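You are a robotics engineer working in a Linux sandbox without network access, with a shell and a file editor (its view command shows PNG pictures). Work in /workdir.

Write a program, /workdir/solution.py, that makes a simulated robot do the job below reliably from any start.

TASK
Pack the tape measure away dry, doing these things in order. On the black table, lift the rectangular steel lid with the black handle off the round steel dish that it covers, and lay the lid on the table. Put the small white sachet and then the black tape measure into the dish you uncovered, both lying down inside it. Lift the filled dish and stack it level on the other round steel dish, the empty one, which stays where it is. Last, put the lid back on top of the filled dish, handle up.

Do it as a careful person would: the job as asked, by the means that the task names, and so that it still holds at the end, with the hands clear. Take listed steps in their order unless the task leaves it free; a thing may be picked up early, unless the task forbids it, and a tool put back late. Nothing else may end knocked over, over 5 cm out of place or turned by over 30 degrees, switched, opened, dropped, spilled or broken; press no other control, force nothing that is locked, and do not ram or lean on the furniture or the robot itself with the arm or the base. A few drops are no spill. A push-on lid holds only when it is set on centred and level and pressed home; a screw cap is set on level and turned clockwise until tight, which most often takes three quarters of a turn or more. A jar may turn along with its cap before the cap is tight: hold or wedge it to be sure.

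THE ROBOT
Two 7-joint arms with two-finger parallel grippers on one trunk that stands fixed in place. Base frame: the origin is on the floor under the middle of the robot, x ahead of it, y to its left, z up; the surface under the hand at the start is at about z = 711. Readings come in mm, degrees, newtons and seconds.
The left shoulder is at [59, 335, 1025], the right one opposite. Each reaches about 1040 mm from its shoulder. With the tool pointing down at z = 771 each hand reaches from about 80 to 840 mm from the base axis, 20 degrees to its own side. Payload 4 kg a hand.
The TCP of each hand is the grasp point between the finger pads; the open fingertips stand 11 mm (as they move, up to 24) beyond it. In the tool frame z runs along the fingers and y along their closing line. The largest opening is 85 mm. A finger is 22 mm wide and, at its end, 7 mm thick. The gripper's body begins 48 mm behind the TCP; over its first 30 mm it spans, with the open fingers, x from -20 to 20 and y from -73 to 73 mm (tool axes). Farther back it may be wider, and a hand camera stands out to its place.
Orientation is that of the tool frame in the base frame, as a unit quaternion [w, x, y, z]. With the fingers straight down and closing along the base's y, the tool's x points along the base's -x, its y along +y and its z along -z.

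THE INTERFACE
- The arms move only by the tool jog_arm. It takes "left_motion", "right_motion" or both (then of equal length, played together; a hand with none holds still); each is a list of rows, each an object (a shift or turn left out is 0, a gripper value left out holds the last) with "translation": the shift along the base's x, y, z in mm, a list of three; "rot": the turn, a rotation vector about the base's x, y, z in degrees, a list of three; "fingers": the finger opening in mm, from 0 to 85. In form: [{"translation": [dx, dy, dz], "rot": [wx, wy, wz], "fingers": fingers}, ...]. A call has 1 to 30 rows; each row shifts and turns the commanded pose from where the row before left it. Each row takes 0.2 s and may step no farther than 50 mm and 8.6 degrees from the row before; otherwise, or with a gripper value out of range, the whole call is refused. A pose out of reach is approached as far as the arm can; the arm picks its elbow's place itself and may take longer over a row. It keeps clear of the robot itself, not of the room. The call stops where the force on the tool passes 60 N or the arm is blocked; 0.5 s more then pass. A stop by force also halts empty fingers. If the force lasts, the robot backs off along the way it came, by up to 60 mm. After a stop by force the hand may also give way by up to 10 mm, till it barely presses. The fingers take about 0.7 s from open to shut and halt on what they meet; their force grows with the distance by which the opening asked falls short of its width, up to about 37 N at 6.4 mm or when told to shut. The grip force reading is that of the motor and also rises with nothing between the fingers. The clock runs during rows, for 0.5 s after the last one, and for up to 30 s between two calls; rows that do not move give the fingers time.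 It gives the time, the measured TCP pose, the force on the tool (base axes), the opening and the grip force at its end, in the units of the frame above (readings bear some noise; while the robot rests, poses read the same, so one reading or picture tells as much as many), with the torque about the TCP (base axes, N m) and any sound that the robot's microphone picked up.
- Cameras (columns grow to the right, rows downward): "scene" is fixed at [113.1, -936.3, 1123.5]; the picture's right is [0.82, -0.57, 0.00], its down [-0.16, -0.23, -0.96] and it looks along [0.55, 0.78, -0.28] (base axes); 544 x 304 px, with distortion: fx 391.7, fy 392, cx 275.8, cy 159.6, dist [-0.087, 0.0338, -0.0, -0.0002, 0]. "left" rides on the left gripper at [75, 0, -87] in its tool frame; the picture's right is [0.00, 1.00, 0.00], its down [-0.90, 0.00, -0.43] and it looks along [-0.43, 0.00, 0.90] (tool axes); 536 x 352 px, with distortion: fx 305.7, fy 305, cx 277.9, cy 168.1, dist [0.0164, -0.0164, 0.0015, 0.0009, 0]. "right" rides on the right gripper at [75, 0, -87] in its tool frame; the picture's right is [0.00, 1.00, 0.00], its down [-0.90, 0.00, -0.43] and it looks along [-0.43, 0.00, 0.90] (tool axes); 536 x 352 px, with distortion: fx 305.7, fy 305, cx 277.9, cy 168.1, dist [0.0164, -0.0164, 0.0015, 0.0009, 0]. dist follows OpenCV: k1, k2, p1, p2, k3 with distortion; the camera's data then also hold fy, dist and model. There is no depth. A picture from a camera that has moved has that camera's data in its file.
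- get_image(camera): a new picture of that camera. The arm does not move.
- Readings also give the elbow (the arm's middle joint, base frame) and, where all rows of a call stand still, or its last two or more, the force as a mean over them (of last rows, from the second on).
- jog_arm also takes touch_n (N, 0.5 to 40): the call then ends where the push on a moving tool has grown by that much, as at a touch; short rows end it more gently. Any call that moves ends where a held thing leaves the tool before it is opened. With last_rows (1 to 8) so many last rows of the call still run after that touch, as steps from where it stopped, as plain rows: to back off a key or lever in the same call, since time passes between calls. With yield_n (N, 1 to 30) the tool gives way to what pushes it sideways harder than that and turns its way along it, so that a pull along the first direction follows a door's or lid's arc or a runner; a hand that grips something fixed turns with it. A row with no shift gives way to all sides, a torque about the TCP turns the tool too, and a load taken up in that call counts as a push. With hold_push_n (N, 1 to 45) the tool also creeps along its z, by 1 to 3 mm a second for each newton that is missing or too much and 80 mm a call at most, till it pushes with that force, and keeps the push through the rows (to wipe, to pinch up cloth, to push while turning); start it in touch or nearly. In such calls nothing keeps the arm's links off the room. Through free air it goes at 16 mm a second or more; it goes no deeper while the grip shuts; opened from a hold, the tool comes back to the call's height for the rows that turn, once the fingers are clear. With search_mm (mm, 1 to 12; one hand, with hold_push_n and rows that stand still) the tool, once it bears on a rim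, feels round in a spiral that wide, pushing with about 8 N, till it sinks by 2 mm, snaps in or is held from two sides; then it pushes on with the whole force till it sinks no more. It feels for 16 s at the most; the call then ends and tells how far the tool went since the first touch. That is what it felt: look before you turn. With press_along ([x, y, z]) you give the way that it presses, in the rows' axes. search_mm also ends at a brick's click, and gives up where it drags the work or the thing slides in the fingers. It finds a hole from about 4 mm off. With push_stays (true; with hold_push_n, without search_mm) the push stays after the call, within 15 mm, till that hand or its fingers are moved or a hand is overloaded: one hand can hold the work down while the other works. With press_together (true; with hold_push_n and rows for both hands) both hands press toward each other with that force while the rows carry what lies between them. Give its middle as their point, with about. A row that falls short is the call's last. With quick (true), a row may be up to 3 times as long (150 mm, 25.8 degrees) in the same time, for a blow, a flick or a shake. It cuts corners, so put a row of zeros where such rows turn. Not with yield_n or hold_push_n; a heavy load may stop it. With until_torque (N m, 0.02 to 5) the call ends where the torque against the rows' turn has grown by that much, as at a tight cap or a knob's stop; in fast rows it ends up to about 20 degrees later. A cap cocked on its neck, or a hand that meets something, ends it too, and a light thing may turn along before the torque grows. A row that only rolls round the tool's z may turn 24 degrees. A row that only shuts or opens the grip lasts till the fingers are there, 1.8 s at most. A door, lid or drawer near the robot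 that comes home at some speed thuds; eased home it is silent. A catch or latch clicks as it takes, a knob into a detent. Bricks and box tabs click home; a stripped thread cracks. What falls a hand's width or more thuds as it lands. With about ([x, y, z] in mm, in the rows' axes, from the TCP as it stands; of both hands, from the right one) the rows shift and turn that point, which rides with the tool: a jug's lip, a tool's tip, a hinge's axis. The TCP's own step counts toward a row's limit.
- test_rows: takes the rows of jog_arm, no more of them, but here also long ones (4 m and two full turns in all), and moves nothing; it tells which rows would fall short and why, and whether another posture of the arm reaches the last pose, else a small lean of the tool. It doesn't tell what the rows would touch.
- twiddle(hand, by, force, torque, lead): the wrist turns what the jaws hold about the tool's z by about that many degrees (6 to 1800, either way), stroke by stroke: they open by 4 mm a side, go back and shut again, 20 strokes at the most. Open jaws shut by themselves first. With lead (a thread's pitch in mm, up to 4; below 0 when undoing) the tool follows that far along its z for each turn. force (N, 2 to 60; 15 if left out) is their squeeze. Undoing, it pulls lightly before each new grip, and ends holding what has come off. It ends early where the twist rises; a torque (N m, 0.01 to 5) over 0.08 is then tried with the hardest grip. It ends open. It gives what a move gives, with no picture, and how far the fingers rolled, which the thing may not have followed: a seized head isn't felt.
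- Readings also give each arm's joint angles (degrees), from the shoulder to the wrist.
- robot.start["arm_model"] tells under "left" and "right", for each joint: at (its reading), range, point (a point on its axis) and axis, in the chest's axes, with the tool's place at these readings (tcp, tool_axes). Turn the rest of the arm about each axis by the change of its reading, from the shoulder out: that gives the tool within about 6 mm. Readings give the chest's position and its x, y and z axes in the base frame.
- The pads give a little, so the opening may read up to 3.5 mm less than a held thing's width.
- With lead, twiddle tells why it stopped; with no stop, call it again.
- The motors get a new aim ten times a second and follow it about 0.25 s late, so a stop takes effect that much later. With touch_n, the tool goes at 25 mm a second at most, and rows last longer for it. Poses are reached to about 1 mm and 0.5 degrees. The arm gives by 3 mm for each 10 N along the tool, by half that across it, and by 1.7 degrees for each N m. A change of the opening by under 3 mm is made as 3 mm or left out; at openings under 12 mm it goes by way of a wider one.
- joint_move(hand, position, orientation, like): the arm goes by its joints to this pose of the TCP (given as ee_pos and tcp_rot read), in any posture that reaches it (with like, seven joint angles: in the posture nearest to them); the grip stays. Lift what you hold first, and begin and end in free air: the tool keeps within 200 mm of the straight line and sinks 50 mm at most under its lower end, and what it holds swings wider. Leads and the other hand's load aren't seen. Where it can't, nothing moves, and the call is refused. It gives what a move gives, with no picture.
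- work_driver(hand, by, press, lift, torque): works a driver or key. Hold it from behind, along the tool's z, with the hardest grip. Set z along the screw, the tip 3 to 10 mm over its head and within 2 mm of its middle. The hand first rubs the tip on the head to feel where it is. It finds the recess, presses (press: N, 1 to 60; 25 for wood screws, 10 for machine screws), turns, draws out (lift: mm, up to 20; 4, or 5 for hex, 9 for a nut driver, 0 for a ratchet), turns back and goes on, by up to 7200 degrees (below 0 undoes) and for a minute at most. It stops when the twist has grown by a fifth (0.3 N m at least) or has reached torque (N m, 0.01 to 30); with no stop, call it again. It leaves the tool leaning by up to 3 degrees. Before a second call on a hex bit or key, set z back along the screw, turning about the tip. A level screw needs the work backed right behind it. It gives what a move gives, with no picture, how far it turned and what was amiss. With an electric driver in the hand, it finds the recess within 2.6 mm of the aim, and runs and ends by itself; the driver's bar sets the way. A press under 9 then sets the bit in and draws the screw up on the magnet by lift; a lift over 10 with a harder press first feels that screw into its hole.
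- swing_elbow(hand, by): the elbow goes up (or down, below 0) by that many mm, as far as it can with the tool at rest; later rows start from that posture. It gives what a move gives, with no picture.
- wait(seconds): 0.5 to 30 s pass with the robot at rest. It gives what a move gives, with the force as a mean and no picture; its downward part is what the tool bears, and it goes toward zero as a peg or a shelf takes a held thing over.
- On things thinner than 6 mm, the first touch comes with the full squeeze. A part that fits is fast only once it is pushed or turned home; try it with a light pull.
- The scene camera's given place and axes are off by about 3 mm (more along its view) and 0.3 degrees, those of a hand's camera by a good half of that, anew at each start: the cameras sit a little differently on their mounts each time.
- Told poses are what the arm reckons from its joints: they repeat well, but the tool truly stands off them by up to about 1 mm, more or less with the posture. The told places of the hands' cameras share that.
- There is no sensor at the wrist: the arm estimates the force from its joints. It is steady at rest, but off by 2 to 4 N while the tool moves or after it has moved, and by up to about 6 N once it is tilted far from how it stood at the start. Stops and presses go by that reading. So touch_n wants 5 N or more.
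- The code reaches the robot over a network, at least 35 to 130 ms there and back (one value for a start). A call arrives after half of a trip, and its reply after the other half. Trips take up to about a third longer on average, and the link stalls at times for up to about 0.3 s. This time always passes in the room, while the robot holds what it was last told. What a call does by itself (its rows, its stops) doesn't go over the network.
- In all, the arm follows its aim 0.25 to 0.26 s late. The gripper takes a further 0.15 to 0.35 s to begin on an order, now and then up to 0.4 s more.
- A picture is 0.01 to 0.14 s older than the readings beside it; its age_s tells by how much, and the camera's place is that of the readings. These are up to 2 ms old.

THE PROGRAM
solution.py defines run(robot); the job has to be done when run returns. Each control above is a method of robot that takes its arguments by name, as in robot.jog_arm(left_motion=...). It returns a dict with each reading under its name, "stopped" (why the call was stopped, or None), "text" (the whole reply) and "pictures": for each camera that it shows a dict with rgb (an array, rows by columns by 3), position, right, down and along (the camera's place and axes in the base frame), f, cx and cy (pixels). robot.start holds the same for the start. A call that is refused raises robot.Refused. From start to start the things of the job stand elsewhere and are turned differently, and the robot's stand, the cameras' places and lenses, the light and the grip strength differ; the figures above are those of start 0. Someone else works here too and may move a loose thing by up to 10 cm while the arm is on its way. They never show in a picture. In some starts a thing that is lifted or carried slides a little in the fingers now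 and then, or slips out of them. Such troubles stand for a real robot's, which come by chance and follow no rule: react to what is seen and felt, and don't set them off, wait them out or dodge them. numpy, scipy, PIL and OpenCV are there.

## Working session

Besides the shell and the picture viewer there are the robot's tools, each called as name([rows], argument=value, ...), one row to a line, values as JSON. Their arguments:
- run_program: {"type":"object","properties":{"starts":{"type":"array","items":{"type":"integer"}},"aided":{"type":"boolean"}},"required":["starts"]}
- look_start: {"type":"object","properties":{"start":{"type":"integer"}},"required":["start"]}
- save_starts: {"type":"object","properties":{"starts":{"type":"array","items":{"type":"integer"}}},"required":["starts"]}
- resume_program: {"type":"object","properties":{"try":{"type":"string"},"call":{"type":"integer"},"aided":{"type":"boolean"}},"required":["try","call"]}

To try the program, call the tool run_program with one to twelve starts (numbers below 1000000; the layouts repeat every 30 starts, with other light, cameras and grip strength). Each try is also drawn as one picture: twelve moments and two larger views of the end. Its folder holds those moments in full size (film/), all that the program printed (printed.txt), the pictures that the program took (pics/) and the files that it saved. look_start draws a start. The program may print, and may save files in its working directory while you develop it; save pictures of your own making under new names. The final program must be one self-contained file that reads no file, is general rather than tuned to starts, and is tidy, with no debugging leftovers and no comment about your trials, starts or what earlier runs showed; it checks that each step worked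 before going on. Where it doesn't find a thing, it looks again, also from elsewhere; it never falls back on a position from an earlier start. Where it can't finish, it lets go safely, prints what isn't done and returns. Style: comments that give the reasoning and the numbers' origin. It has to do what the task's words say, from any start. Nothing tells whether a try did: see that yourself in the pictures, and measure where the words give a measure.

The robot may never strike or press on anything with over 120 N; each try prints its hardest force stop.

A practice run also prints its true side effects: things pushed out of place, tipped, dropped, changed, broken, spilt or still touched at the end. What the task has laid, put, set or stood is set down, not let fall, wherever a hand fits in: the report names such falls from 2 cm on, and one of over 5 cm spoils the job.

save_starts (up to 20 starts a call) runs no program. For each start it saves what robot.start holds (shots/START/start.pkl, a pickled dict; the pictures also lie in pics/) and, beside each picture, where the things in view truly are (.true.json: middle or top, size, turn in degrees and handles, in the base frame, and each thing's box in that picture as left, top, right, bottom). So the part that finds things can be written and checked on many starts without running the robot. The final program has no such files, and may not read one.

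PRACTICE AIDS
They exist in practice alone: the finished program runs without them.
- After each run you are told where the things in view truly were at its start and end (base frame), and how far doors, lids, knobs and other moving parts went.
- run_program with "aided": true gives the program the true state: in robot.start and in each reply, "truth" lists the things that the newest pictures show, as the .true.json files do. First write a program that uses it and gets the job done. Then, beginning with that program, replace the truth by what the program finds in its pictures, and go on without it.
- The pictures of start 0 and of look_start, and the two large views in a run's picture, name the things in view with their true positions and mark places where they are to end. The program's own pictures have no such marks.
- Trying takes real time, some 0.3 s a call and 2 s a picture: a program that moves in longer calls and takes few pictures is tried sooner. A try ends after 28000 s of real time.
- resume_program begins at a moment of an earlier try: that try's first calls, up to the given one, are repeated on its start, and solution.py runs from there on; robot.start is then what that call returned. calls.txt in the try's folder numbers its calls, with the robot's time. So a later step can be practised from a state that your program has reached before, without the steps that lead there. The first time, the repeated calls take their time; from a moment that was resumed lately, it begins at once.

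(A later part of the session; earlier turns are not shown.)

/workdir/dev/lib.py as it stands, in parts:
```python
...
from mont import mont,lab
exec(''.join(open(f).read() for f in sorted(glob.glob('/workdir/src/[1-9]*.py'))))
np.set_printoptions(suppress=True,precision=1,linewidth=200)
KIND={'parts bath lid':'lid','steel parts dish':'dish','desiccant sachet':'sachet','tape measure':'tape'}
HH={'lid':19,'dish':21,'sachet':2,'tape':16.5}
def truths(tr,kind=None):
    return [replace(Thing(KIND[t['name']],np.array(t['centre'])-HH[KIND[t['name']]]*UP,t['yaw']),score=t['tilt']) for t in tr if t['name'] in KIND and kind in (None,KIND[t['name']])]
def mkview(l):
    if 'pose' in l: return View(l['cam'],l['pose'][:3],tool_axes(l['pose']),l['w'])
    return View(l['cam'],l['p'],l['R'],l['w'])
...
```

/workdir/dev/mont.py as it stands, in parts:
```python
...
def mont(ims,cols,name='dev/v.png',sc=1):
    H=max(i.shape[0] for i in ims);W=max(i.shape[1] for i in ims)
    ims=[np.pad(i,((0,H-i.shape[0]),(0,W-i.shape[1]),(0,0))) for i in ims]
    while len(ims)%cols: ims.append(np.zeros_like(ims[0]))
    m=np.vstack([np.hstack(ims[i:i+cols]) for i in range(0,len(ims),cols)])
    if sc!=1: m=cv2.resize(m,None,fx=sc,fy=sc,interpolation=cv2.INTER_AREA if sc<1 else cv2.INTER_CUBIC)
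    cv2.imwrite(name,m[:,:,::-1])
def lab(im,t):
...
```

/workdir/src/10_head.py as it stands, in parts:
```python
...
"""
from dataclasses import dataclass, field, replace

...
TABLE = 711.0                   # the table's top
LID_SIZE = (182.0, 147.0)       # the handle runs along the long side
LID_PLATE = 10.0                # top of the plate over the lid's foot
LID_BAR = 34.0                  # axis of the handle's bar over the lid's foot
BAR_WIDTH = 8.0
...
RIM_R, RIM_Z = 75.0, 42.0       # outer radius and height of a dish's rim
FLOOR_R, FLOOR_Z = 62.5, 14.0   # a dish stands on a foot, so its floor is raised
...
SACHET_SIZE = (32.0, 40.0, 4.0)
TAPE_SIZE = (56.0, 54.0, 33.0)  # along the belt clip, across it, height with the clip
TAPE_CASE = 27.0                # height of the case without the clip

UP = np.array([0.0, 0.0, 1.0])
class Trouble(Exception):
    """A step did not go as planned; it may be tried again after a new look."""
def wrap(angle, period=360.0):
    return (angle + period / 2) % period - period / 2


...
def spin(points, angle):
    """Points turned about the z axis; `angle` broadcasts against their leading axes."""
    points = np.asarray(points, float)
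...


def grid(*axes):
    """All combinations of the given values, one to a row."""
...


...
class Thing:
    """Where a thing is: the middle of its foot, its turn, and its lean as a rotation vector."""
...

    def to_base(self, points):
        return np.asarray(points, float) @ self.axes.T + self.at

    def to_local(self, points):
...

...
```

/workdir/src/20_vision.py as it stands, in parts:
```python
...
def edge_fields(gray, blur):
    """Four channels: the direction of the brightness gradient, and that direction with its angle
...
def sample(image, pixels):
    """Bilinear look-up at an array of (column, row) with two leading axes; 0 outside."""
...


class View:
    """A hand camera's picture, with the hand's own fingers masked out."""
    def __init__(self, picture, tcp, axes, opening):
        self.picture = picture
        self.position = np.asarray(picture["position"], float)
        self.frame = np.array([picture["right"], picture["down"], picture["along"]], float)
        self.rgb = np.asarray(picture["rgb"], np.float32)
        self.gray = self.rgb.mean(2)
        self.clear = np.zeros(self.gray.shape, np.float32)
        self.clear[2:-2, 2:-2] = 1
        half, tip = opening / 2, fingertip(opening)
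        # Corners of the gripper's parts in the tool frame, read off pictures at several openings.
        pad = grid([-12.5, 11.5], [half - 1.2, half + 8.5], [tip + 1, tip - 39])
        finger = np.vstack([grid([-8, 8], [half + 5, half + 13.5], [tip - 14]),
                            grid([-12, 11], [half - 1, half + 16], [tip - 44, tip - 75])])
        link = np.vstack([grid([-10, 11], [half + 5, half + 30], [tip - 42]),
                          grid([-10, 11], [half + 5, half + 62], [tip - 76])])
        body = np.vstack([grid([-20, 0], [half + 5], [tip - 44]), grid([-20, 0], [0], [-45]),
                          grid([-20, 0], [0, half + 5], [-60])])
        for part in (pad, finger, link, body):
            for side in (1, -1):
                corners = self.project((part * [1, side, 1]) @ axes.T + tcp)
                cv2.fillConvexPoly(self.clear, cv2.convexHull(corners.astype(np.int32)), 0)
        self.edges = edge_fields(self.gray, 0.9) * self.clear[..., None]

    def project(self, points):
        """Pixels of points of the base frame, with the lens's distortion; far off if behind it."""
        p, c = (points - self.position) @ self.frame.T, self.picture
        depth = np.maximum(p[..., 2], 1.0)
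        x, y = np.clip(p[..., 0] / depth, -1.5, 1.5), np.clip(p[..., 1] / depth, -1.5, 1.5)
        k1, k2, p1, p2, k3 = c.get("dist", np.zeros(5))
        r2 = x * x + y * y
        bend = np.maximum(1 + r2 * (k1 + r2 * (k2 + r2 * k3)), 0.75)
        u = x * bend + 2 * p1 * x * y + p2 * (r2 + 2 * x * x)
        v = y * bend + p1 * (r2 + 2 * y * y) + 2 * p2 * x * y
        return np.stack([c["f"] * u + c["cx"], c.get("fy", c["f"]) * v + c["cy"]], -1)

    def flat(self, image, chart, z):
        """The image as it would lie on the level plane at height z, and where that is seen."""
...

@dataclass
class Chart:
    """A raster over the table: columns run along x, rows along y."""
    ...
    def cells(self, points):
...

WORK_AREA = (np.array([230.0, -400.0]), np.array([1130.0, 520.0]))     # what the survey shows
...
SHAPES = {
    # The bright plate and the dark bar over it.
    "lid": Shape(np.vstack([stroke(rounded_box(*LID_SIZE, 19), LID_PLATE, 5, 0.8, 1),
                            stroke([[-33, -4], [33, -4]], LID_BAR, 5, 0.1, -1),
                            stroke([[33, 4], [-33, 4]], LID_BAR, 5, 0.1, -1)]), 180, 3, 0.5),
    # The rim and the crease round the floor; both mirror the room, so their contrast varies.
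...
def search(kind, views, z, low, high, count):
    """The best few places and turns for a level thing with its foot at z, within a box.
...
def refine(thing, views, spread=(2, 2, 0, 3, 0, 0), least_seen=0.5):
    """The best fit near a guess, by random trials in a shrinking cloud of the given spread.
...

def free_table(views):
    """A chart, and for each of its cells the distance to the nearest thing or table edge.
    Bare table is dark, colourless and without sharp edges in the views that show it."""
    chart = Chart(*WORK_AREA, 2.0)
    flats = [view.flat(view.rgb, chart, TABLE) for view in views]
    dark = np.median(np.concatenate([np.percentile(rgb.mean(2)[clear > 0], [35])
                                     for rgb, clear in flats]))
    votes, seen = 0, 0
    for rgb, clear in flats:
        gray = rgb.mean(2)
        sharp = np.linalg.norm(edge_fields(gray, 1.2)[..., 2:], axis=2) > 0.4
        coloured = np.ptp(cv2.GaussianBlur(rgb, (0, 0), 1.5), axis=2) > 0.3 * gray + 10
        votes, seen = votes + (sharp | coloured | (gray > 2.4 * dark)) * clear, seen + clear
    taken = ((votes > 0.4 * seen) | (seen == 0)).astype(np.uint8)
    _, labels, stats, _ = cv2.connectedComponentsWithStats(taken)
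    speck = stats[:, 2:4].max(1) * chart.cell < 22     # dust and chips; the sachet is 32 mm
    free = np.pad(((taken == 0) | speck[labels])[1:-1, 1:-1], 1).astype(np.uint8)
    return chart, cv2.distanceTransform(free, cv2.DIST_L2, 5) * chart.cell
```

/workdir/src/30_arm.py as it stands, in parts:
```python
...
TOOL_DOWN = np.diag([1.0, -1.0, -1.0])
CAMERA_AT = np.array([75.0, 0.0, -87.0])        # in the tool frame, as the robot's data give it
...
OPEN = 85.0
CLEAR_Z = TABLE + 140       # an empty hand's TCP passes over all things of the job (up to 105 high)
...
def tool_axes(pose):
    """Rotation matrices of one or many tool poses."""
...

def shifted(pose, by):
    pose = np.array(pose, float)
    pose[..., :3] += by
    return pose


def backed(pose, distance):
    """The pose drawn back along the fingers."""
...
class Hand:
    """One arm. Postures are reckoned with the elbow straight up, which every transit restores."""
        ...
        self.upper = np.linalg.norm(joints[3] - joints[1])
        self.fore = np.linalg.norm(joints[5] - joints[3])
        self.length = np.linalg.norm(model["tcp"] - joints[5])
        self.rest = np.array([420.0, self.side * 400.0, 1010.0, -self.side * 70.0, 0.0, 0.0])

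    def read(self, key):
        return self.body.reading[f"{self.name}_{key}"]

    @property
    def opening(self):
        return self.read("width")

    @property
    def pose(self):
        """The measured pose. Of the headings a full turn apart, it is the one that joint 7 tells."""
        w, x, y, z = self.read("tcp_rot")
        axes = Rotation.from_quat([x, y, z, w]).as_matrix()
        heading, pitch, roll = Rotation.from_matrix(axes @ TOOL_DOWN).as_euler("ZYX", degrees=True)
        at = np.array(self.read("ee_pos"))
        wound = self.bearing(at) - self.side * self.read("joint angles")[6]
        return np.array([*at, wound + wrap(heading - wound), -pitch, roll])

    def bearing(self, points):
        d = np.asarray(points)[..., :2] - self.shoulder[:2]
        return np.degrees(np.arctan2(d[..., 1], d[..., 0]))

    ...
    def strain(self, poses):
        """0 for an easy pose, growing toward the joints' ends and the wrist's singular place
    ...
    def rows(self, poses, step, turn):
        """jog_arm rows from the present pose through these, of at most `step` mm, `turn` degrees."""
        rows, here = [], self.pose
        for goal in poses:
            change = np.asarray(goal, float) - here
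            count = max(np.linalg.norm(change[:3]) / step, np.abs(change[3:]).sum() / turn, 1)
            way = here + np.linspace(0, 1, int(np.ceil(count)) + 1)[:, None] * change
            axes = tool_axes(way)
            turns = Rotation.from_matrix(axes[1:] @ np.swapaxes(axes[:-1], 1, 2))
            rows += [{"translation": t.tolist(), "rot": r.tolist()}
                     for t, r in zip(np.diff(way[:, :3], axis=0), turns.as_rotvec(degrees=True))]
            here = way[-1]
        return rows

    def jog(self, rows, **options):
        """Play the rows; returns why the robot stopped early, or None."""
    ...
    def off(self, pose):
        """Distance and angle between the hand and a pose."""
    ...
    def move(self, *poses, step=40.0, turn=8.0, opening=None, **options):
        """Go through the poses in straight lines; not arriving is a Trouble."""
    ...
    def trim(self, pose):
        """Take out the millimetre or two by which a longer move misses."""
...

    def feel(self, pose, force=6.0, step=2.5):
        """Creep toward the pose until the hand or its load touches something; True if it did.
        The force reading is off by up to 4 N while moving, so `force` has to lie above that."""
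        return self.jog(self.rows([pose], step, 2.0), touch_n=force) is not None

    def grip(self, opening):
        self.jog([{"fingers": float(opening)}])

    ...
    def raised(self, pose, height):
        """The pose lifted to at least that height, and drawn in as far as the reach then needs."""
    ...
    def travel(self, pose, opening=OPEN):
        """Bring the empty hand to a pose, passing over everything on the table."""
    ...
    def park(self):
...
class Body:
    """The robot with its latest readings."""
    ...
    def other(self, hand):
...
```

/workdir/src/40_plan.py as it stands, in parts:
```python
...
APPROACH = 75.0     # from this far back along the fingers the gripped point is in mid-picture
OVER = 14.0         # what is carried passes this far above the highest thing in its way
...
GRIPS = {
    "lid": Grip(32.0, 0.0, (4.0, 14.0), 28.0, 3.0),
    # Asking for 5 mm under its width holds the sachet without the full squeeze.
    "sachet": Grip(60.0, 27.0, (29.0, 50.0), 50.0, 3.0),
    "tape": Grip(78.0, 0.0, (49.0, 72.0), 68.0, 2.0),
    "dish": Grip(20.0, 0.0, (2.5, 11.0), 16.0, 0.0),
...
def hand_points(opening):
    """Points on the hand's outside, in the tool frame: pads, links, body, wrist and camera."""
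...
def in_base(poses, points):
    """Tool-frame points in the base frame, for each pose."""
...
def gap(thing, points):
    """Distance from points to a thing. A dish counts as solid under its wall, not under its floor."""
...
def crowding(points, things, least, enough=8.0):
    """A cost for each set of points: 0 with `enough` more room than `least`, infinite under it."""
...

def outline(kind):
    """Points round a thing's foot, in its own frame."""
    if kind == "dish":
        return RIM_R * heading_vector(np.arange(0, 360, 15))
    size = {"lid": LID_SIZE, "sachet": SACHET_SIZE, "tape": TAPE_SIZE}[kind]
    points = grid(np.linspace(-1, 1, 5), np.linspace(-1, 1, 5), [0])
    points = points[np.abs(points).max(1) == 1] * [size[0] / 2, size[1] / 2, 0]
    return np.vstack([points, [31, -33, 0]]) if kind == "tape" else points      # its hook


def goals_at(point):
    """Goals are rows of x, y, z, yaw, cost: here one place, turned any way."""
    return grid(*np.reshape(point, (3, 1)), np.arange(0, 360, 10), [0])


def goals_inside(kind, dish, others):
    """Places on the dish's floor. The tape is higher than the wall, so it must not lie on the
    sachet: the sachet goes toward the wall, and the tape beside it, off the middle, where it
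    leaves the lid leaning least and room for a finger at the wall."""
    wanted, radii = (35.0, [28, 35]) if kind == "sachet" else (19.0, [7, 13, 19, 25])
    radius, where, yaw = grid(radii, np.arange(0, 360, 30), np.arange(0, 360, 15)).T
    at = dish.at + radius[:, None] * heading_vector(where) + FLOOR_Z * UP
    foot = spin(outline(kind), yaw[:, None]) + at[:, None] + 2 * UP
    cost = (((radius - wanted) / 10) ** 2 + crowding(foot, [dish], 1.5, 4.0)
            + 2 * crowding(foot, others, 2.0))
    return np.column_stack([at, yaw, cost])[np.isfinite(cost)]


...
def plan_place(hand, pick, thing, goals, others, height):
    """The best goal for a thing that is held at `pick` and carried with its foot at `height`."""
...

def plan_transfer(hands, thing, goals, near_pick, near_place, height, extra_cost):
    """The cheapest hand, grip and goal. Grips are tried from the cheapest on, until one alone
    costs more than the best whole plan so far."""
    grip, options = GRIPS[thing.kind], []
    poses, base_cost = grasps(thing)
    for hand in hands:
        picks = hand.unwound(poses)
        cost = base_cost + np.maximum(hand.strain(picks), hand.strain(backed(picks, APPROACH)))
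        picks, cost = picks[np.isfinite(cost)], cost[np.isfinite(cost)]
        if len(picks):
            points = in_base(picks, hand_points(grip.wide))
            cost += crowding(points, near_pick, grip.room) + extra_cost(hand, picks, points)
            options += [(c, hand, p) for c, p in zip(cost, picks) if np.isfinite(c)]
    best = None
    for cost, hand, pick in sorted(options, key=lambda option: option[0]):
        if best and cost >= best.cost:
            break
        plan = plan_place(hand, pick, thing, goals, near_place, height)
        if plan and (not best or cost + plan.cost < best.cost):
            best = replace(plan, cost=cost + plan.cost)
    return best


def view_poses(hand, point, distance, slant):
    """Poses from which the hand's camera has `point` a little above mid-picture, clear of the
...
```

View /workdir/dev/v.png

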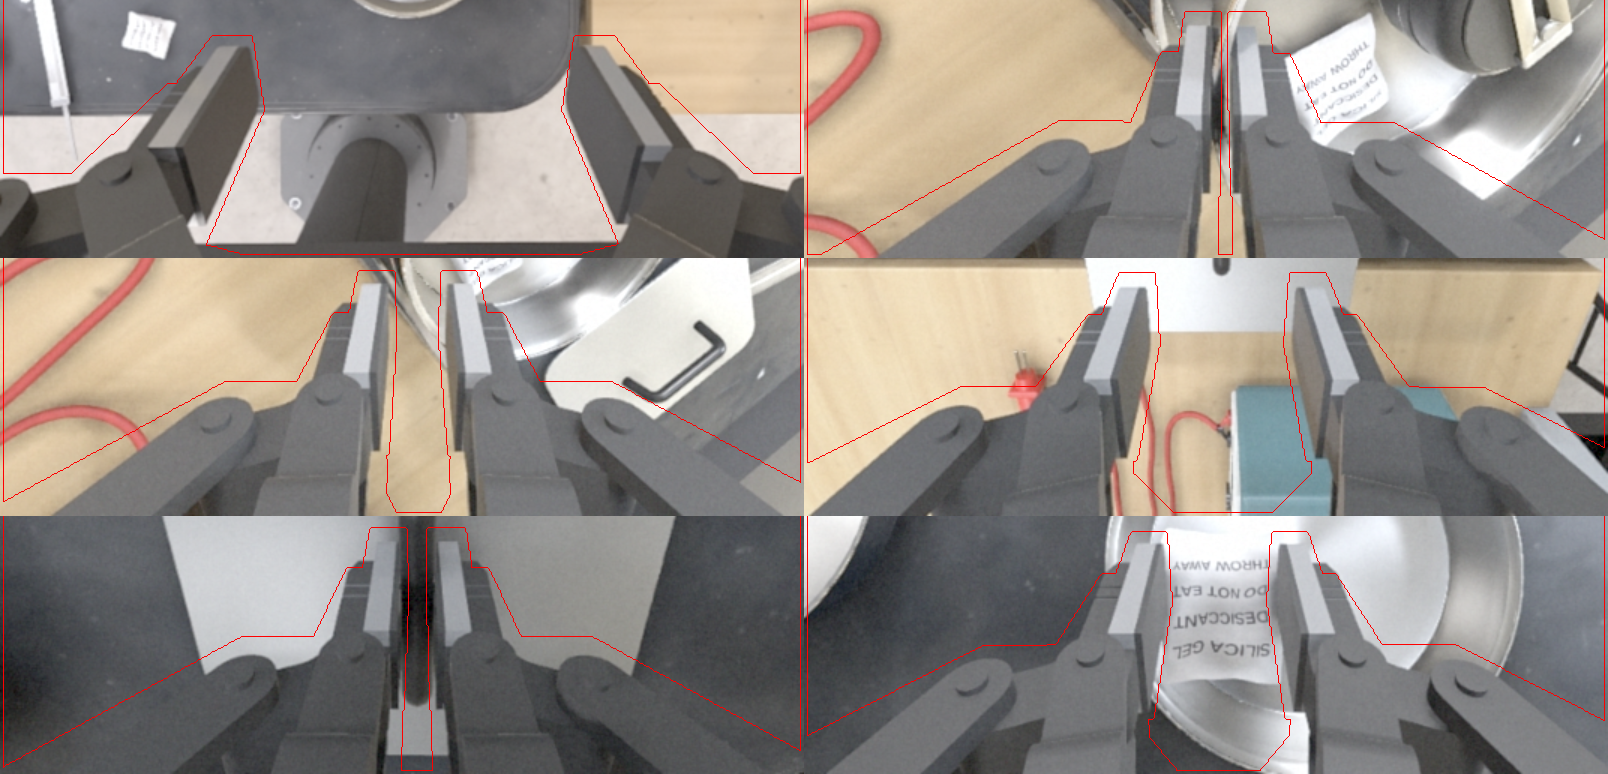

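```bash
cd /workdir && df -h /workdir | tail -1 && python3 - <<'E'
s=open('src/20_vision.py').read()
s=s.replace("self.clear[2:-2, 2:-2] = 1","self.clear[2:-14, 2:-2] = 1     # the gripper's body shows in the lowest rows")
s=s.replace('''    def project(self, points):''','''    def without(self, things):
        """The same view with these things, and so what they hide, masked out as well."""
        view = copy.copy(self)
        view.clear = self.clear.copy()
        for thing in things:
            shell = np.vstack([outline(thing.kind), SHAPES[thing.kind].edges[:, :3]])
            corners = self.project(thing.to_base(shell + 3 * np.sign(shell) * [1, 1, 0]))
            cv2.fillConvexPoly(view.clear, cv2.convexHull(corners.astype(np.int32)), 0)
        view.edges = self.edges * view.clear[..., None]
        return view

    def project(self, points):''')
a=s.index("def free_table(views):")
s=s[:a]+'''def free_table(views):
    """A chart, and for each of its cells the distance to the nearest thing or table edge.
    Bare table is dark, colourless and without sharp edges in the views that show it."""
    chart = Chart(*WORK_AREA, 2.0)
    votes, seen = 0, 0
    for view in views:
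        rgb, clear = view.flat(view.rgb, chart, TABLE)
        gray, dark = rgb.mean(2), np.percentile(view.gray[view.clear > 0], 35)
        sharp = np.linalg.norm(edge_fields(gray, 1.0)[..., :2], axis=2) > 0.82
        coloured = np.ptp(cv2.GaussianBlur(rgb, (0, 0), 1.5), axis=2) > 0.3 * gray + 10
        marks = ((sharp | coloured | (gray > 2.4 * dark)) * clear).astype(np.uint8)
        _, labels, stats, _ = cv2.connectedComponentsWithStats(marks)
        speck = stats[:, 2:4].max(1) * chart.cell < 26      # dust and chips; the sachet is 32 mm
        # Widened, a low black thing's outline coincides in views from different sides.
        marks = cv2.dilate(marks * ~speck[labels], np.ones((3, 3), np.uint8))
        votes, seen = votes + marks * clear, seen + clear
    free = np.pad((votes < 0.4 * seen)[1:-1, 1:-1], 1).astype(np.uint8)
    return chart, cv2.distanceTransform(free, cv2.DIST_L2, 5) * chart.cell
'''
open('src/20_vision.py','w').write(s)

s=open('src/40_plan.py').read()
a=s.index("def outline(kind):"); b=s.index("def goals_at(point):")
out=s[a:b]; s=s[:a]+s[b:]
s=s.replace('''def goals_inside(kind, dish, others):''','''def goals_on_table(hands, table, things, spare):
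    """Places for the lid: wholly on bare table, leaving the hands room at the other things, and
    within easy reach of a hand that can take it on to the spare dish."""
    chart, room = table
    spots = chart.points(TABLE)[::8, ::8][room[::8, ::8] > 40]
    spots, yaw = np.repeat(spots, 12, 0), np.tile(np.arange(0, 180, 15), len(spots))
    plate = grid(np.linspace(-1, 1, 11), np.linspace(-1, 1, 9), [0]) * [*LID_SIZE, 0] / 2
    plate = spin(plate, yaw[:, None]) + spots[:, None]
    margin = sample(room, chart.cells(plate)).min(1)
    ok = margin > 10        # the plate's points are 18 mm apart, so nothing lies between them
    spots, yaw, plate = spots[ok], yaw[ok], plate[ok]
    cost = (2 * np.clip(1 - (margin[ok] - 10) / 25, 0, 1) ** 2 + 5 * crowding(plate, things, 8, 55)
            + np.linalg.norm(spots - spare.at, axis=1) / 400
            + np.min([stretch(hand, spots) + stretch(hand, spare.at[None]) for hand in hands], 0))
    goals = np.column_stack([spots, yaw, cost])[np.argsort(cost)[:200]]
    return np.vstack([goals, goals + [0, 0, 0, 180, 0]])


def stretch(hand, points):
    """How hard it is for the hand to work 40 mm over each point."""
    return np.min([hand.strain(np.column_stack([points + 40 * UP, hand.bearing(points),
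                                                np.tile([pitch, 0], (len(points), 1))])) + pitch / 30
                   for pitch in (0, 15, 30, 45)], 0)


def goals_inside(kind, dish, others):''')
s=s.replace('''            points = in_base(picks, hand_points(grip.wide))
            cost += crowding(points, near_pick, grip.room) + extra_cost(hand, picks, points)
''','''            shell = hand_points(grip.wide)
            points = in_base(picks, np.vstack([shell, shell - APPROACH / 2 * UP]))
            cost += crowding(points, near_pick, grip.room) + extra_cost(picks, points)
''')
s=s.replace('''@dataclass
class Plan:''','''def moved_with(pose, before, after):
    """The tool pose that stands to the thing `after` as `pose` does to the thing `before`."""
    return tool_pose(after.to_base(before.to_local(pose[:3])),
                     after.axes @ before.axes.T @ tool_axes(pose), pose[3])


def riding(thing, before, after):
    """Where a held thing is once the hand has gone from one pose to another."""
    turn = tool_axes(after) @ tool_axes(before).T
    axes = turn @ thing.axes
    lean = np.cross(UP, axes[:, 2])
    lean *= np.arccos(np.clip(axes[2, 2], -1, 1)) / (np.linalg.norm(lean) + 1e-9)
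    level = Rotation.from_rotvec(-lean).apply(axes[:, 0])
    return replace(thing, at=after[:3] + turn @ (thing.at - before[:3]),
                   yaw=np.degrees(np.arctan2(level[1], level[0])), lean=np.degrees(lean[:2]))


@dataclass
class Plan:''')
open('src/40_plan.py','w').write(s)

s=open('src/10_head.py').read()
s=s.replace("from dataclasses import","import copy\nfrom dataclasses import")
s=s.replace('''    def to_base(self''','''    @property
    def level(self):
        return replace(self, lean=np.zeros(2))

    def to_base(self''')
s=s.rstrip()+"\n\n\n"+out
open('src/10_head.py','w').write(s)

s=open('src/30_arm.py').read()
s=s.replace('''def shifted(pose, by):''','''def tool_pose(at, axes, heading):
    """The pose with this rotation matrix whose heading is within half a turn of the given one."""
    turn, pitch, roll = Rotation.from_matrix(axes @ TOOL_DOWN).as_euler("ZYX", degrees=True)
    return np.array([*at, heading + wrap(turn - heading), -pitch, roll])


def shifted(pose, by):''')
a=s.index("        axes = Rotation.from_quat([x, y, z, w])"); b=s.index("    def bearing(")
s=s[:a]+'''        at = np.array(self.read("ee_pos"))
        wound = self.bearing(at) - self.side * self.read("joint angles")[6]
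        return tool_pose(at, Rotation.from_quat([x, y, z, w]).as_matrix(), wound)

'''+s[b:]
a=s.index("    def feel("); b=s.index("    def grip(")
s=s[:a]+'''    def feel(self, pose, expected=np.inf):
        """Creep toward the pose until the hand or its load touches something. Returns how far
        short of the pose that was, or None without a touch. The force reading is off by up to
        4 N while moving, so the touch is 6 N, and one farther out than `expected` is tried again."""
        last = np.inf
        while self.jog(self.rows([pose], 4.0, 2.0), touch_n=6.0):
            short = self.off(pose)[0]
            if short <= expected or last - short < 4:
                return short
            last = short
        if self.off(pose)[0] > 5:
            raise Trouble(f"the {self.name} hand cannot reach so far")
        return None

'''+s[b:]
open('src/30_arm.py','w').write(s)
E
cat > src/50_job.py <<'E'
# ---------------------------------------------------------------------------------------------
# The job
# ---------------------------------------------------------------------------------------------

KINDS = {"lid": "lid", "dish": "dish", "spare": "dish", "sachet": "sachet", "tape": "tape"}
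MOVED = 120.0       # someone may move a thing by 100 mm; it is looked for this far round


class Job:
    def __init__(self, robot):
        self.body = Body(robot)
        self.known = {}         # name: where it was last seen
        self.table = None       # the chart of the bare table
        self.mistaken = []      # places where a closer look did not bear a find out

    # --- looking ---------------------------------------------------------------------------

    def shoot(self, hand):
        picture = self.body.robot.get_image(camera=hand.name)["pictures"][hand.name]
        return View(picture, hand.pose[:3], tool_axes(hand.pose), hand.opening)

    def go(self, hand, pose, opening=OPEN):
        """Only one hand is over the table at a time."""
        self.body.other(hand).park()
        hand.travel(pose, opening)

    def look_at(self, point, distance=250.0, slant=8.0, unlike=None):
        """A view of the point by the hand that gets there most easily; with `unlike`, from
        another side than that view."""
        options = []
        for hand in self.body.hands:
            poses, cost = view_poses(hand, point, distance, slant)
            change = poses - hand.pose
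            cost += np.linalg.norm(change[:, :3], axis=1) / 300 + np.abs(change[:, 3:]).sum(1) / 120
            if unlike:
                apart = np.linalg.norm(in_base(poses, CAMERA_AT[None])[:, 0] - unlike.position, axis=1)
                cost += 8 * np.clip(1 - apart / (0.6 * distance), 0, 1)
            options += [(c, hand, pose) for c, pose in zip(cost, poses)]
        if not options:
            raise Trouble("no hand can look there")
        _, hand, pose = min(options, key=lambda option: option[0])
        self.go(hand, pose)
        return self.shoot(hand)

    def survey(self, aside=0.0):
        """Six overlapping views of the whole table from 430 mm up, shifted by `aside`."""
        views = []
        for hand, y in zip(self.body.hands, (210, -110)):
            for x, pitch in ((470, 25), (640, 25), (790, 33)):
                self.go(hand, np.array([x - abs(aside), y + aside, 1030, 0, pitch, 0]))
                views.append(self.shoot(hand))
        return views

    def others(self, *names):
        return [thing for name, thing in self.known.items() if name not in names]

    def floor_under(self, name, point):
        """The height at which a small thing lies there: in a dish, on the lid or on the table."""
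        heights = [TABLE]
        for thing in self.others(name):
            x, y, _ = np.abs(thing.to_local(point))
            if thing.kind == "dish" and np.hypot(x, y) < RIM_R - 5:
                heights.append(thing.at[2] + FLOOR_Z)
            if thing.kind == "lid" and thing.at[2] < TABLE + 20 and max(x - 91, y - 73) < 0:
                heights.append(thing.at[2] + LID_PLATE)
        return max(heights)

    def candidates(self, name, views, low, high):
        kind, last = KINDS[name], self.known.get(name)
        levels = {"lid": [0, RIM_Z], "dish": [0, FLOOR_Z]}.get(name, [0])
        if kind in ("sachet", "tape") and last and last.at[2] > TABLE + 7:
            levels = [0, last.at[2] - TABLE]
        guesses = [thing for z in levels for thing in search(kind, views, TABLE + z, low, high, 4)]
        fits = [refine(guess, views) for guess in guesses + ([last] if last else [])]
        if kind in ("sachet", "tape"):
            fits = [refine(lowered(fit, views, self.floor_under(name, fit.at)), views) for fit in fits]
        return fits

    def locate(self, name, views, anywhere=False):
        """Find the thing in these views, near where it last was or anywhere; True if found."""
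        last = self.known.get(name)
        box = WORK_AREA if anywhere or not last else (last.at[:2] - MOVED, last.at[:2] + MOVED)
        fits = [fit for fit in self.candidates(name, views, *box)
                if fit.score >= SHAPES[fit.kind].enough]
        if name in ("dish", "spare"):
            # The two look alike; a find where the other one stands is the other one.
            twin = self.known.get("spare" if name == "dish" else "dish")
            fits = [fit for fit in fits
                    if not twin or fit.apart(twin) > RIM_R or fit.at[2] > twin.at[2] + 7]
        if anywhere:
            fits = [fit for fit in fits
                    if all(fit.apart(wrong) > 25 for wrong in self.mistaken if wrong.kind == fit.kind)]
        if fits:
            best = max(fits, key=lambda fit: fit.score)
            if last:
                best.yaw = last.yaw + wrap(best.yaw - last.yaw, SHAPES[best.kind].period)
            self.known[name] = best
        return bool(fits)

    def seek(self, name):
        """Look for a thing from above its last place, then from the side, then everywhere."""
        if name in self.known:
            point = self.known[name].at
            view = self.look_at(point, 320)
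            if self.locate(name, [view]) or self.locate(name, [self.look_at(point, 320, 30, view)]):
                return
            self.mistaken.append(self.known.pop(name))
        for aside in (0, 70):
            if self.locate(name, self.survey(aside), anywhere=True):
                return
        self.mistaken.clear()
        raise Trouble(f"the {name} is not to be seen")

    def take_stock(self):
        """Survey the table: the things of the job, and the room between them."""
        views = self.survey()
        for name in ("lid", "spare", "sachet", "tape"):
            self.locate(name, views, anywhere=True)
            if name == "lid" and name in self.known and "dish" not in self.known:
                self.known["dish"] = Thing("dish", self.known["lid"].at * [1, 1, 0] + TABLE * UP)
        for name in ("lid", "spare"):
            if name not in self.known:
                self.seek(name)
        self.table = free_table([view.without(self.others()) for view in views])

    # --- handling --------------------------------------------------------------------------

    def carry_height(self, name):
        """Foot height that clears a dish's rim, and the tape and the stack where they are higher."""
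        tops = [thing.at[2] + HEIGHTS[thing.kind] for thing in self.others(name, *self.riders(name))]
        return max([TABLE + RIM_Z] + tops) + OVER

    def riders(self, name):
        """The things that go along with it."""
        return ["sachet", "tape"] if name == "dish" else []

    def grip_cost(self, name):
        """What else speaks against a grip: clutter under the hand's lowest parts, and for the dish
        the weight of the tape on the far side."""
        thing = self.known[name]
        chart, room = self.table

        def cost(picks, points):
            if name == "dish":
                return np.linalg.norm(picks[:, :2] - self.known["tape"].at[:2], axis=1) / 15
            near = np.clip(1 - sample(room, chart.cells(points)) / 10, 0, 1)
            charted = np.min([gap(t, points * [1, 1, 0] + (t.at[2] + 2) * UP)
                              for t in self.charted], 0) < 14
            low = points[..., 2] < max(thing.at[2], TABLE) + 25
            return 4 * (near * low * ~charted).max(1) * (thing.at[2] < TABLE + 5)
        return cost

    def reach_for(self, name, goals):
        """Bring a hand to just short of the grip, following the thing if it has been moved."""
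        grip = GRIPS[KINDS[name]]
        for _ in range(5):
            before = self.known[name]
            near_pick = self.others(name, *(["dish"] if name == "lid" else []))
            near_place = self.others(name, *self.riders(name), *(["spare"] if name == "dish" else []))
            plan = plan_transfer(self.body.hands, before, goals(), near_pick, near_place,
                                 self.carry_height(name), self.grip_cost(name))
            if not plan:
                raise Trouble(f"no hand can take the {name} from where it is to where it belongs")
            hand = plan.hand
            self.go(hand, backed(plan.pick, APPROACH), grip.wide)
            if not self.locate(name, [self.shoot(hand)]):
                self.seek(name)
                continue
            after = self.known[name]
            if np.linalg.norm(after.at - before.at) < 7 and abs(after.yaw - before.yaw) < 7:
                return hand, moved_with(plan.pick, before, after)
        raise Trouble(f"the {name} does not stay in one place")

    def pick(self, name, hand, pose):
        """Go the last stretch by feel, and grip."""
        grip = GRIPS[KINDS[name]]
        hand.move(backed(pose, 45), step=15.0)
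        hand.trim(backed(pose, 45))
        if name == "sachet":        # only 4 mm thick, so the fingertips find the table first
            hand.feel(shifted(pose, 4 * UP), 4)
            short = hand.feel(shifted(pose, -6 * UP))
        else:
            short = hand.feel(pose, 8)
        if short is not None:
            if short > (20 if name == "sachet" else 12):
                raise Trouble(f"a finger met something on the way to the {name}")
            hand.jog([{"translation": [0, 0, 2.5]}])
        hand.grip(grip.asked)
        if not self.holds(name, hand):
            raise Trouble(f"the {name} is not between the fingers")

    def holds(self, name, hand):
        low, high = GRIPS[KINDS[name]].holds
        return low < hand.opening < high

    def in_hand(self, name, hand, before):
        """After a move from the pose `before`: make sure that the thing is still held, and see how
        it now sits in the fingers. Returns the view."""
        for load in [name] + self.riders(name):
            self.known[load] = riding(self.known[load], before, hand.pose)
        if not self.holds(name, hand):
            raise Trouble(f"the {name} slipped out of the fingers")
        view = self.shoot(hand)
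        return view

    def carry(self, name, hand, pose):
        before = hand.pose
        try:
            hand.move(pose, step=22.0, turn=6.0)
        finally:
            view = self.in_hand(name, hand, before)
        return view

    def let_go(self, name, hand):
        """Ease off the touch, open, and draw the fingers out the way they point."""
        hand.jog([{"translation": [0, 0, 1.0]}])
        hand.grip(GRIPS[KINDS[name]].loose)
        hand.jog(hand.rows([backed(hand.pose, 30)], 8.0, 8.0))
        hand.jog(hand.rows([hand.raised(backed(hand.pose, 30), CLEAR_Z)], 30.0, 8.0))

    def set_down(self, name, hand, pose, early):
        """Lower the thing to the pose until it touches, at most `early` mm too soon."""
        before = hand.pose
        hand.trim(np.array([*pose[:2], before[2], *pose[3:]]))
        short = hand.feel(shifted(pose, -8 * UP), 8 + early)
        for load in [name] + self.riders(name):
            self.known[load] = riding(self.known[load], before, hand.pose)
        if not self.holds(name, hand):
            raise Trouble(f"the {name} slipped out of the fingers")
        if short is None or short > 8 + early:
            raise Trouble(f"the {name} did not come to rest at the right height")
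        self.let_go(name, hand)

    def transfer(self, name, goals, onto=None, early=6.0):
        """Move a thing to one of the `goals()`, which depend on where the thing `onto` is."""
        hand, pick = self.reach_for(name, goals)
        height = self.carry_height(name)
        self.pick(name, hand, pick)
        pick = hand.pose
        self.carry(name, hand, shifted(pick, (height - self.known[name].at[2]) * UP))
        for _ in range(4):
            held = self.known[name]
            level = moved_with(hand.pose, held, held.level)
            near = self.others(name, *self.riders(name), *(["spare"] if name == "dish" else []))
            plan = plan_place(hand, level, held.level, goals(), near, height)
            if not plan:
                raise Trouble(f"the {name} cannot be put in its place with this grip")
            view = self.carry(name, hand, shifted(plan.place, (height - plan.goal[2]) * UP))
            target = self.known.get(onto)
            if onto and not self.locate(onto, [view.without([self.known[name]])]):
                raise Trouble(f"the {onto} is not where it was")
            if not onto or self.known[onto].apart(target) < 3:
                break
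        self.set_down(name, hand, plan.place, early)

    # --- the steps -------------------------------------------------------------------------

    def uncover(self):
        self.take_stock()
        self.charted = self.others()
        self.transfer("lid", lambda: goals_on_table(self.body.hands, self.table, self.others("lid"),
                                                    self.known["spare"]))
        self.locate("lid", [self.look_at(self.known["lid"].at, 300)])
        self.seek("dish")

    def pack(self, name):
        if name not in self.known:
            self.seek(name)
        inside = lambda: goals_inside(name, self.known["dish"], [self.known["sachet"]] if name == "tape" else [])
        self.transfer(name, inside, "dish")
        view = self.look_at(self.known["dish"].at, 220)
        self.locate("dish", [view])
        self.locate(name, [view])

    def stack(self):
        self.seek("spare")
        self.transfer("dish", lambda: goals_at(self.known["spare"].at + FLOOR_Z * UP), None, 22)
        self.known["dish"].at[2] = TABLE + FLOOR_Z
        view = self.look_at(self.known["spare"].at + 40 * UP, 220)
        views = [view, self.look_at(self.known["spare"].at + 40 * UP, 240, 45, view)]
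        for name in ("dish", "tape", "sachet"):
            self.locate(name, views)

    def cover(self):
        self.transfer("lid", lambda: goals_at(self.known["dish"].at + (RIM_Z + 3) * UP))
        view = self.look_at(self.known["lid"].at, 280)
        views = [view, self.look_at(self.known["dish"].at + 30 * UP, 280, 62, view)]
        self.locate("lid", views)


def lowered(thing, views, z):
    """The thing moved along the line of sight until its foot is at height z."""
    sight = thing.at + HEIGHTS[thing.kind] * UP - np.mean([view.position for view in views], 0)
    return replace(thing, at=thing.at + sight * (z - thing.at[2]) / sight[2])


def run(robot):
    job = Job(robot)
    try:
        job.uncover()
        job.pack("sachet")
        job.pack("tape")
        job.stack()
        job.cover()
        for hand in job.body.hands:
            hand.park()
    except Trouble as trouble:
        print("not done:", trouble)
E
python3 - <<'E'
s=open('/workdir/src/10_head.py').read()
s=s.replace("TAPE_CASE = 27.0                # height of the case without the clip\n",'''HEIGHTS = {"lid": LID_BAR + BAR_WIDTH / 2, "dish": RIM_Z, "sachet": SACHET_SIZE[2], "tape": TAPE_SIZE[2]}\n''')
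open('/workdir/src/10_head.py','w').write(s)
E
cat > dev/hook.py <<'E'


# ======================= DEV HOOK =======================
import pickle, sys, time, traceback
np.set_printoptions(suppress=True, precision=1, linewidth=200)
_K={'parts bath lid':'lid','steel parts dish':'dish','desiccant sachet':'sachet','tape measure':'tape'}
_H={'lid':19,'dish':21,'sachet':2,'tape':16.5}
LOG=[]; TXT=[]; SUBST=%SUBST%
def say(*a): TXT.append(' '.join(str(x) for x in a))
def _truth(tr):
    return [replace(Thing(_K[t['name']],np.array(t['centre'])-_H[_K[t['name']]]*UP,t['yaw']),score=t['tilt']) for t in (tr or []) if t['name'] in _K]
def _stack():
    f=sys._getframe(2); n=[]
    while f:
        if f.f_code.co_name not in ('wrap_','_run','run','<module>','_locate','_shoot','<lambda>') and 'self' in f.f_locals and isinstance(f.f_locals['self'],Job): n.append(f.f_code.co_name+(':'+f.f_locals['name'] if isinstance(f.f_locals.get('name'),str) and f.f_code.co_name in('transfer','seek','pack') else ''))
        f=f.f_back
    return '/'.join(n[::-1])
def _shoot(self,hand):
    r=self.body.robot.get_image(camera=hand.name); pic=r['pictures'][hand.name]
    v=View(pic,hand.pose[:3],tool_axes(hand.pose),hand.opening); v.index=len(LOG); v.truth=_truth(r.get('truth'))
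    LOG.append(dict(name=_stack(),cam=pic,truth=r.get('truth'),pose=hand.pose,w=hand.opening,hand=hand.name,known={k:(t.kind,t.at.copy(),t.yaw,t.lean.copy()) for k,t in self.known.items()},t=self.body.reading['time']))
    say(f"#{v.index} t{self.body.reading['time']:.0f} {LOG[-1]['name']} {hand.name[0]} {hand.pose} w{hand.opening:.1f}")
    return v
Job.shoot=_shoot
def _cmp(thing,views):
    T=[t for v in views for t in v.truth if t.kind==thing.kind]
    if not T: return None,''
    t=min(T,key=lambda t:np.linalg.norm(t.at-thing.at))
    return t,f" err{thing.at-t.at} dyaw{wrap(thing.yaw-t.yaw,SHAPES[t.kind].period) if t.kind!='dish' else 0:.0f} ttilt{t.score}"
_loc=Job.locate
def _locate(self,name,views,*a,**k):
    last=self.known.get(name); t0=time.process_time()
    ok=_loc(self,name,views,*a,**k)
    th=self.known.get(name); txt=''
    if th is not None:
        t,txt=_cmp(th,views)
        if SUBST and t is not None and (not ok or np.linalg.norm(t.at-th.at)>8 or (t.kind!='dish' and abs(wrap(th.yaw-t.yaw,SHAPES[t.kind].period))>12)):
            self.known[name]=replace(t,yaw=(last.yaw+wrap(t.yaw-last.yaw,SHAPES[t.kind].period) if t.kind!='dish' else 0.) if last else t.yaw,score=1.); txt+=' SUBST!'
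        txt=f"{th.at} y{th.yaw:.0f} lean{th.lean} s{th.score:.2f}"+txt+(f" moved{th.apart(last):.0f}" if last else '')
    say(f"   loc {name} {[v.index for v in views]} {'ok' if ok else 'NOTFOUND'} {txt} {time.process_time()-t0:.1f}s")
    return ok or 'SUBST' in txt
Job.locate=_locate
_inh=Job.in_hand
def _in_hand(self,name,hand,*a,**k):
    v=_inh(self,name,hand,*a,**k); th=self.known[name]
    say(f"   held {name} {th.at} y{th.yaw:.0f} lean{th.lean} s{th.score:.2f}{_cmp(th,[v])[1]} F{np.array(hand.read('force'))} g{hand.read('grasp_force')}")
    return v
Job.in_hand=_in_hand
_feel=Hand.feel
def _f(self,pose,*a,**k):
    r=_feel(self,pose,*a,**k); say(f"   feel -> {r if r is None else round(r,1)} at {self.pose} F{np.array(self.read('force'))} w{self.opening:.1f}"); return r
Hand.feel=_f
_call=Body.call
def _c(self,control,**k):
    r=_call(self,control,**k)
    if r and 'touch_n' not in k: say('   STOP',control,r)
    for line in self.reading['text'].split('\n'):
        if 'sound' in line.lower() or 'heard' in line.lower(): say('   SOUND',line[:150])
    return r
Body.call=_c
_pt=plan_transfer
def plan_transfer(hands,thing,goals,*a,**k):
    t0=time.process_time(); p=_pt(hands,thing,goals,*a,**k)
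    say(f"   plan {thing.kind} "+(f"{p.hand.name[0]} c{p.cost:.1f} pick{p.pick} place{p.place} goal{p.goal}" if p else f'NONE goals={len(goals)}')+f" {time.process_time()-t0:.1f}s"); return p
_ti=Trouble.__init__
def _t(self,*a): _ti(self,*a); say('   TROUBLE',*a)
Trouble.__init__=_t
_run=run
def run(robot):
    try: _run(robot)
    except Exception: say(traceback.format_exc()); print(traceback.format_exc()[-600:])
    finally:
        pickle.dump(LOG,open('log.pkl','wb')); open('log.txt','w').write('\n'.join(TXT)+'\n')
        print('subst',sum('SUBST' in l for l in TXT),'troubles',sum('TROUBLE' in l for l in TXT),'pics',len(LOG))
E
cat > dev/build.sh <<'E'
#!/bin/bash
# build.sh          -> final file ; build.sh dev -> with logging ; build.sh subst -> logging + truth substitution
cd /workdir
python3 - "$1" <<'P'
import sys,glob
s='\n\n\n'.join(open(f).read().strip('\n') for f in sorted(glob.glob('src/[1-9]*.py')))+'\n'
if sys.argv[1]: s+=open('dev/hook.py').read().replace('%SUBST%',str(sys.argv[1]=='subst'))
open('solution.py','w').write(s); compile(s,'solution.py','exec'); print(len(s.split('\n')),'lines')
P
E
chmod +x dev/build.sh; dev/build.sh subst
cat > dev/t3.py <<'E'
exec(open('/workdir/dev/lib.py').read())
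ims=[]
for r in sys.argv[1:]:
    log=load(r)[:6]; V=[mkview(l) for l in log]
    T={}; [T.update({(t.kind,tuple(t.at)):t for t in truths(l['truth'])}) for l in log]; T=list(T.values())
    ch,d=free_table([v.without(T) for v in V])
    class Rb: start=pickle.load(open('shots/0/start.pkl','rb'))
    lid=[t for t in T if t.kind=='lid'][0]; sp=max([t for t in T if t.kind=='dish'],key=lid.apart)
    t0=time.time(); g=goals_on_table(Body(Rb).hands,(ch,d),[t for t in T if t is not lid],sp); print(r,len(g),g[:1],'%.1fs'%(time.time()-t0))
    fl=[v.flat(v.rgb,ch,TABLE) for v in V]; im=sum(a*c[...,None] for a,c in fl)/np.maximum(sum(c for a,c in fl),1)[...,None]
    im=(255*(im/255)**.6).astype(np.uint8); im[d==0,0]=200
    if len(g): cv2.polylines(im,[cv2.convexHull(ch.cells(Thing('lid',g[0,:3],g[0,3]).to_base(outline('lid'))).astype(np.int32))],True,(0,255,0),1)
    ims.append(lab(im[::-1],r))
mont(ims,4,sc=1 if len(ims)<5 else .85)
E
python3 dev/t3.py 007_start30 007_start37
```

```text
/dev/vda        252G  1.6G   80G   2% /
1252 lines
007_start30 68 [[662. 256. 711.   0.   3.]] 0.0s
007_start37 382 [[566.   80.  711.  150.    0.7]] 0.0s
```

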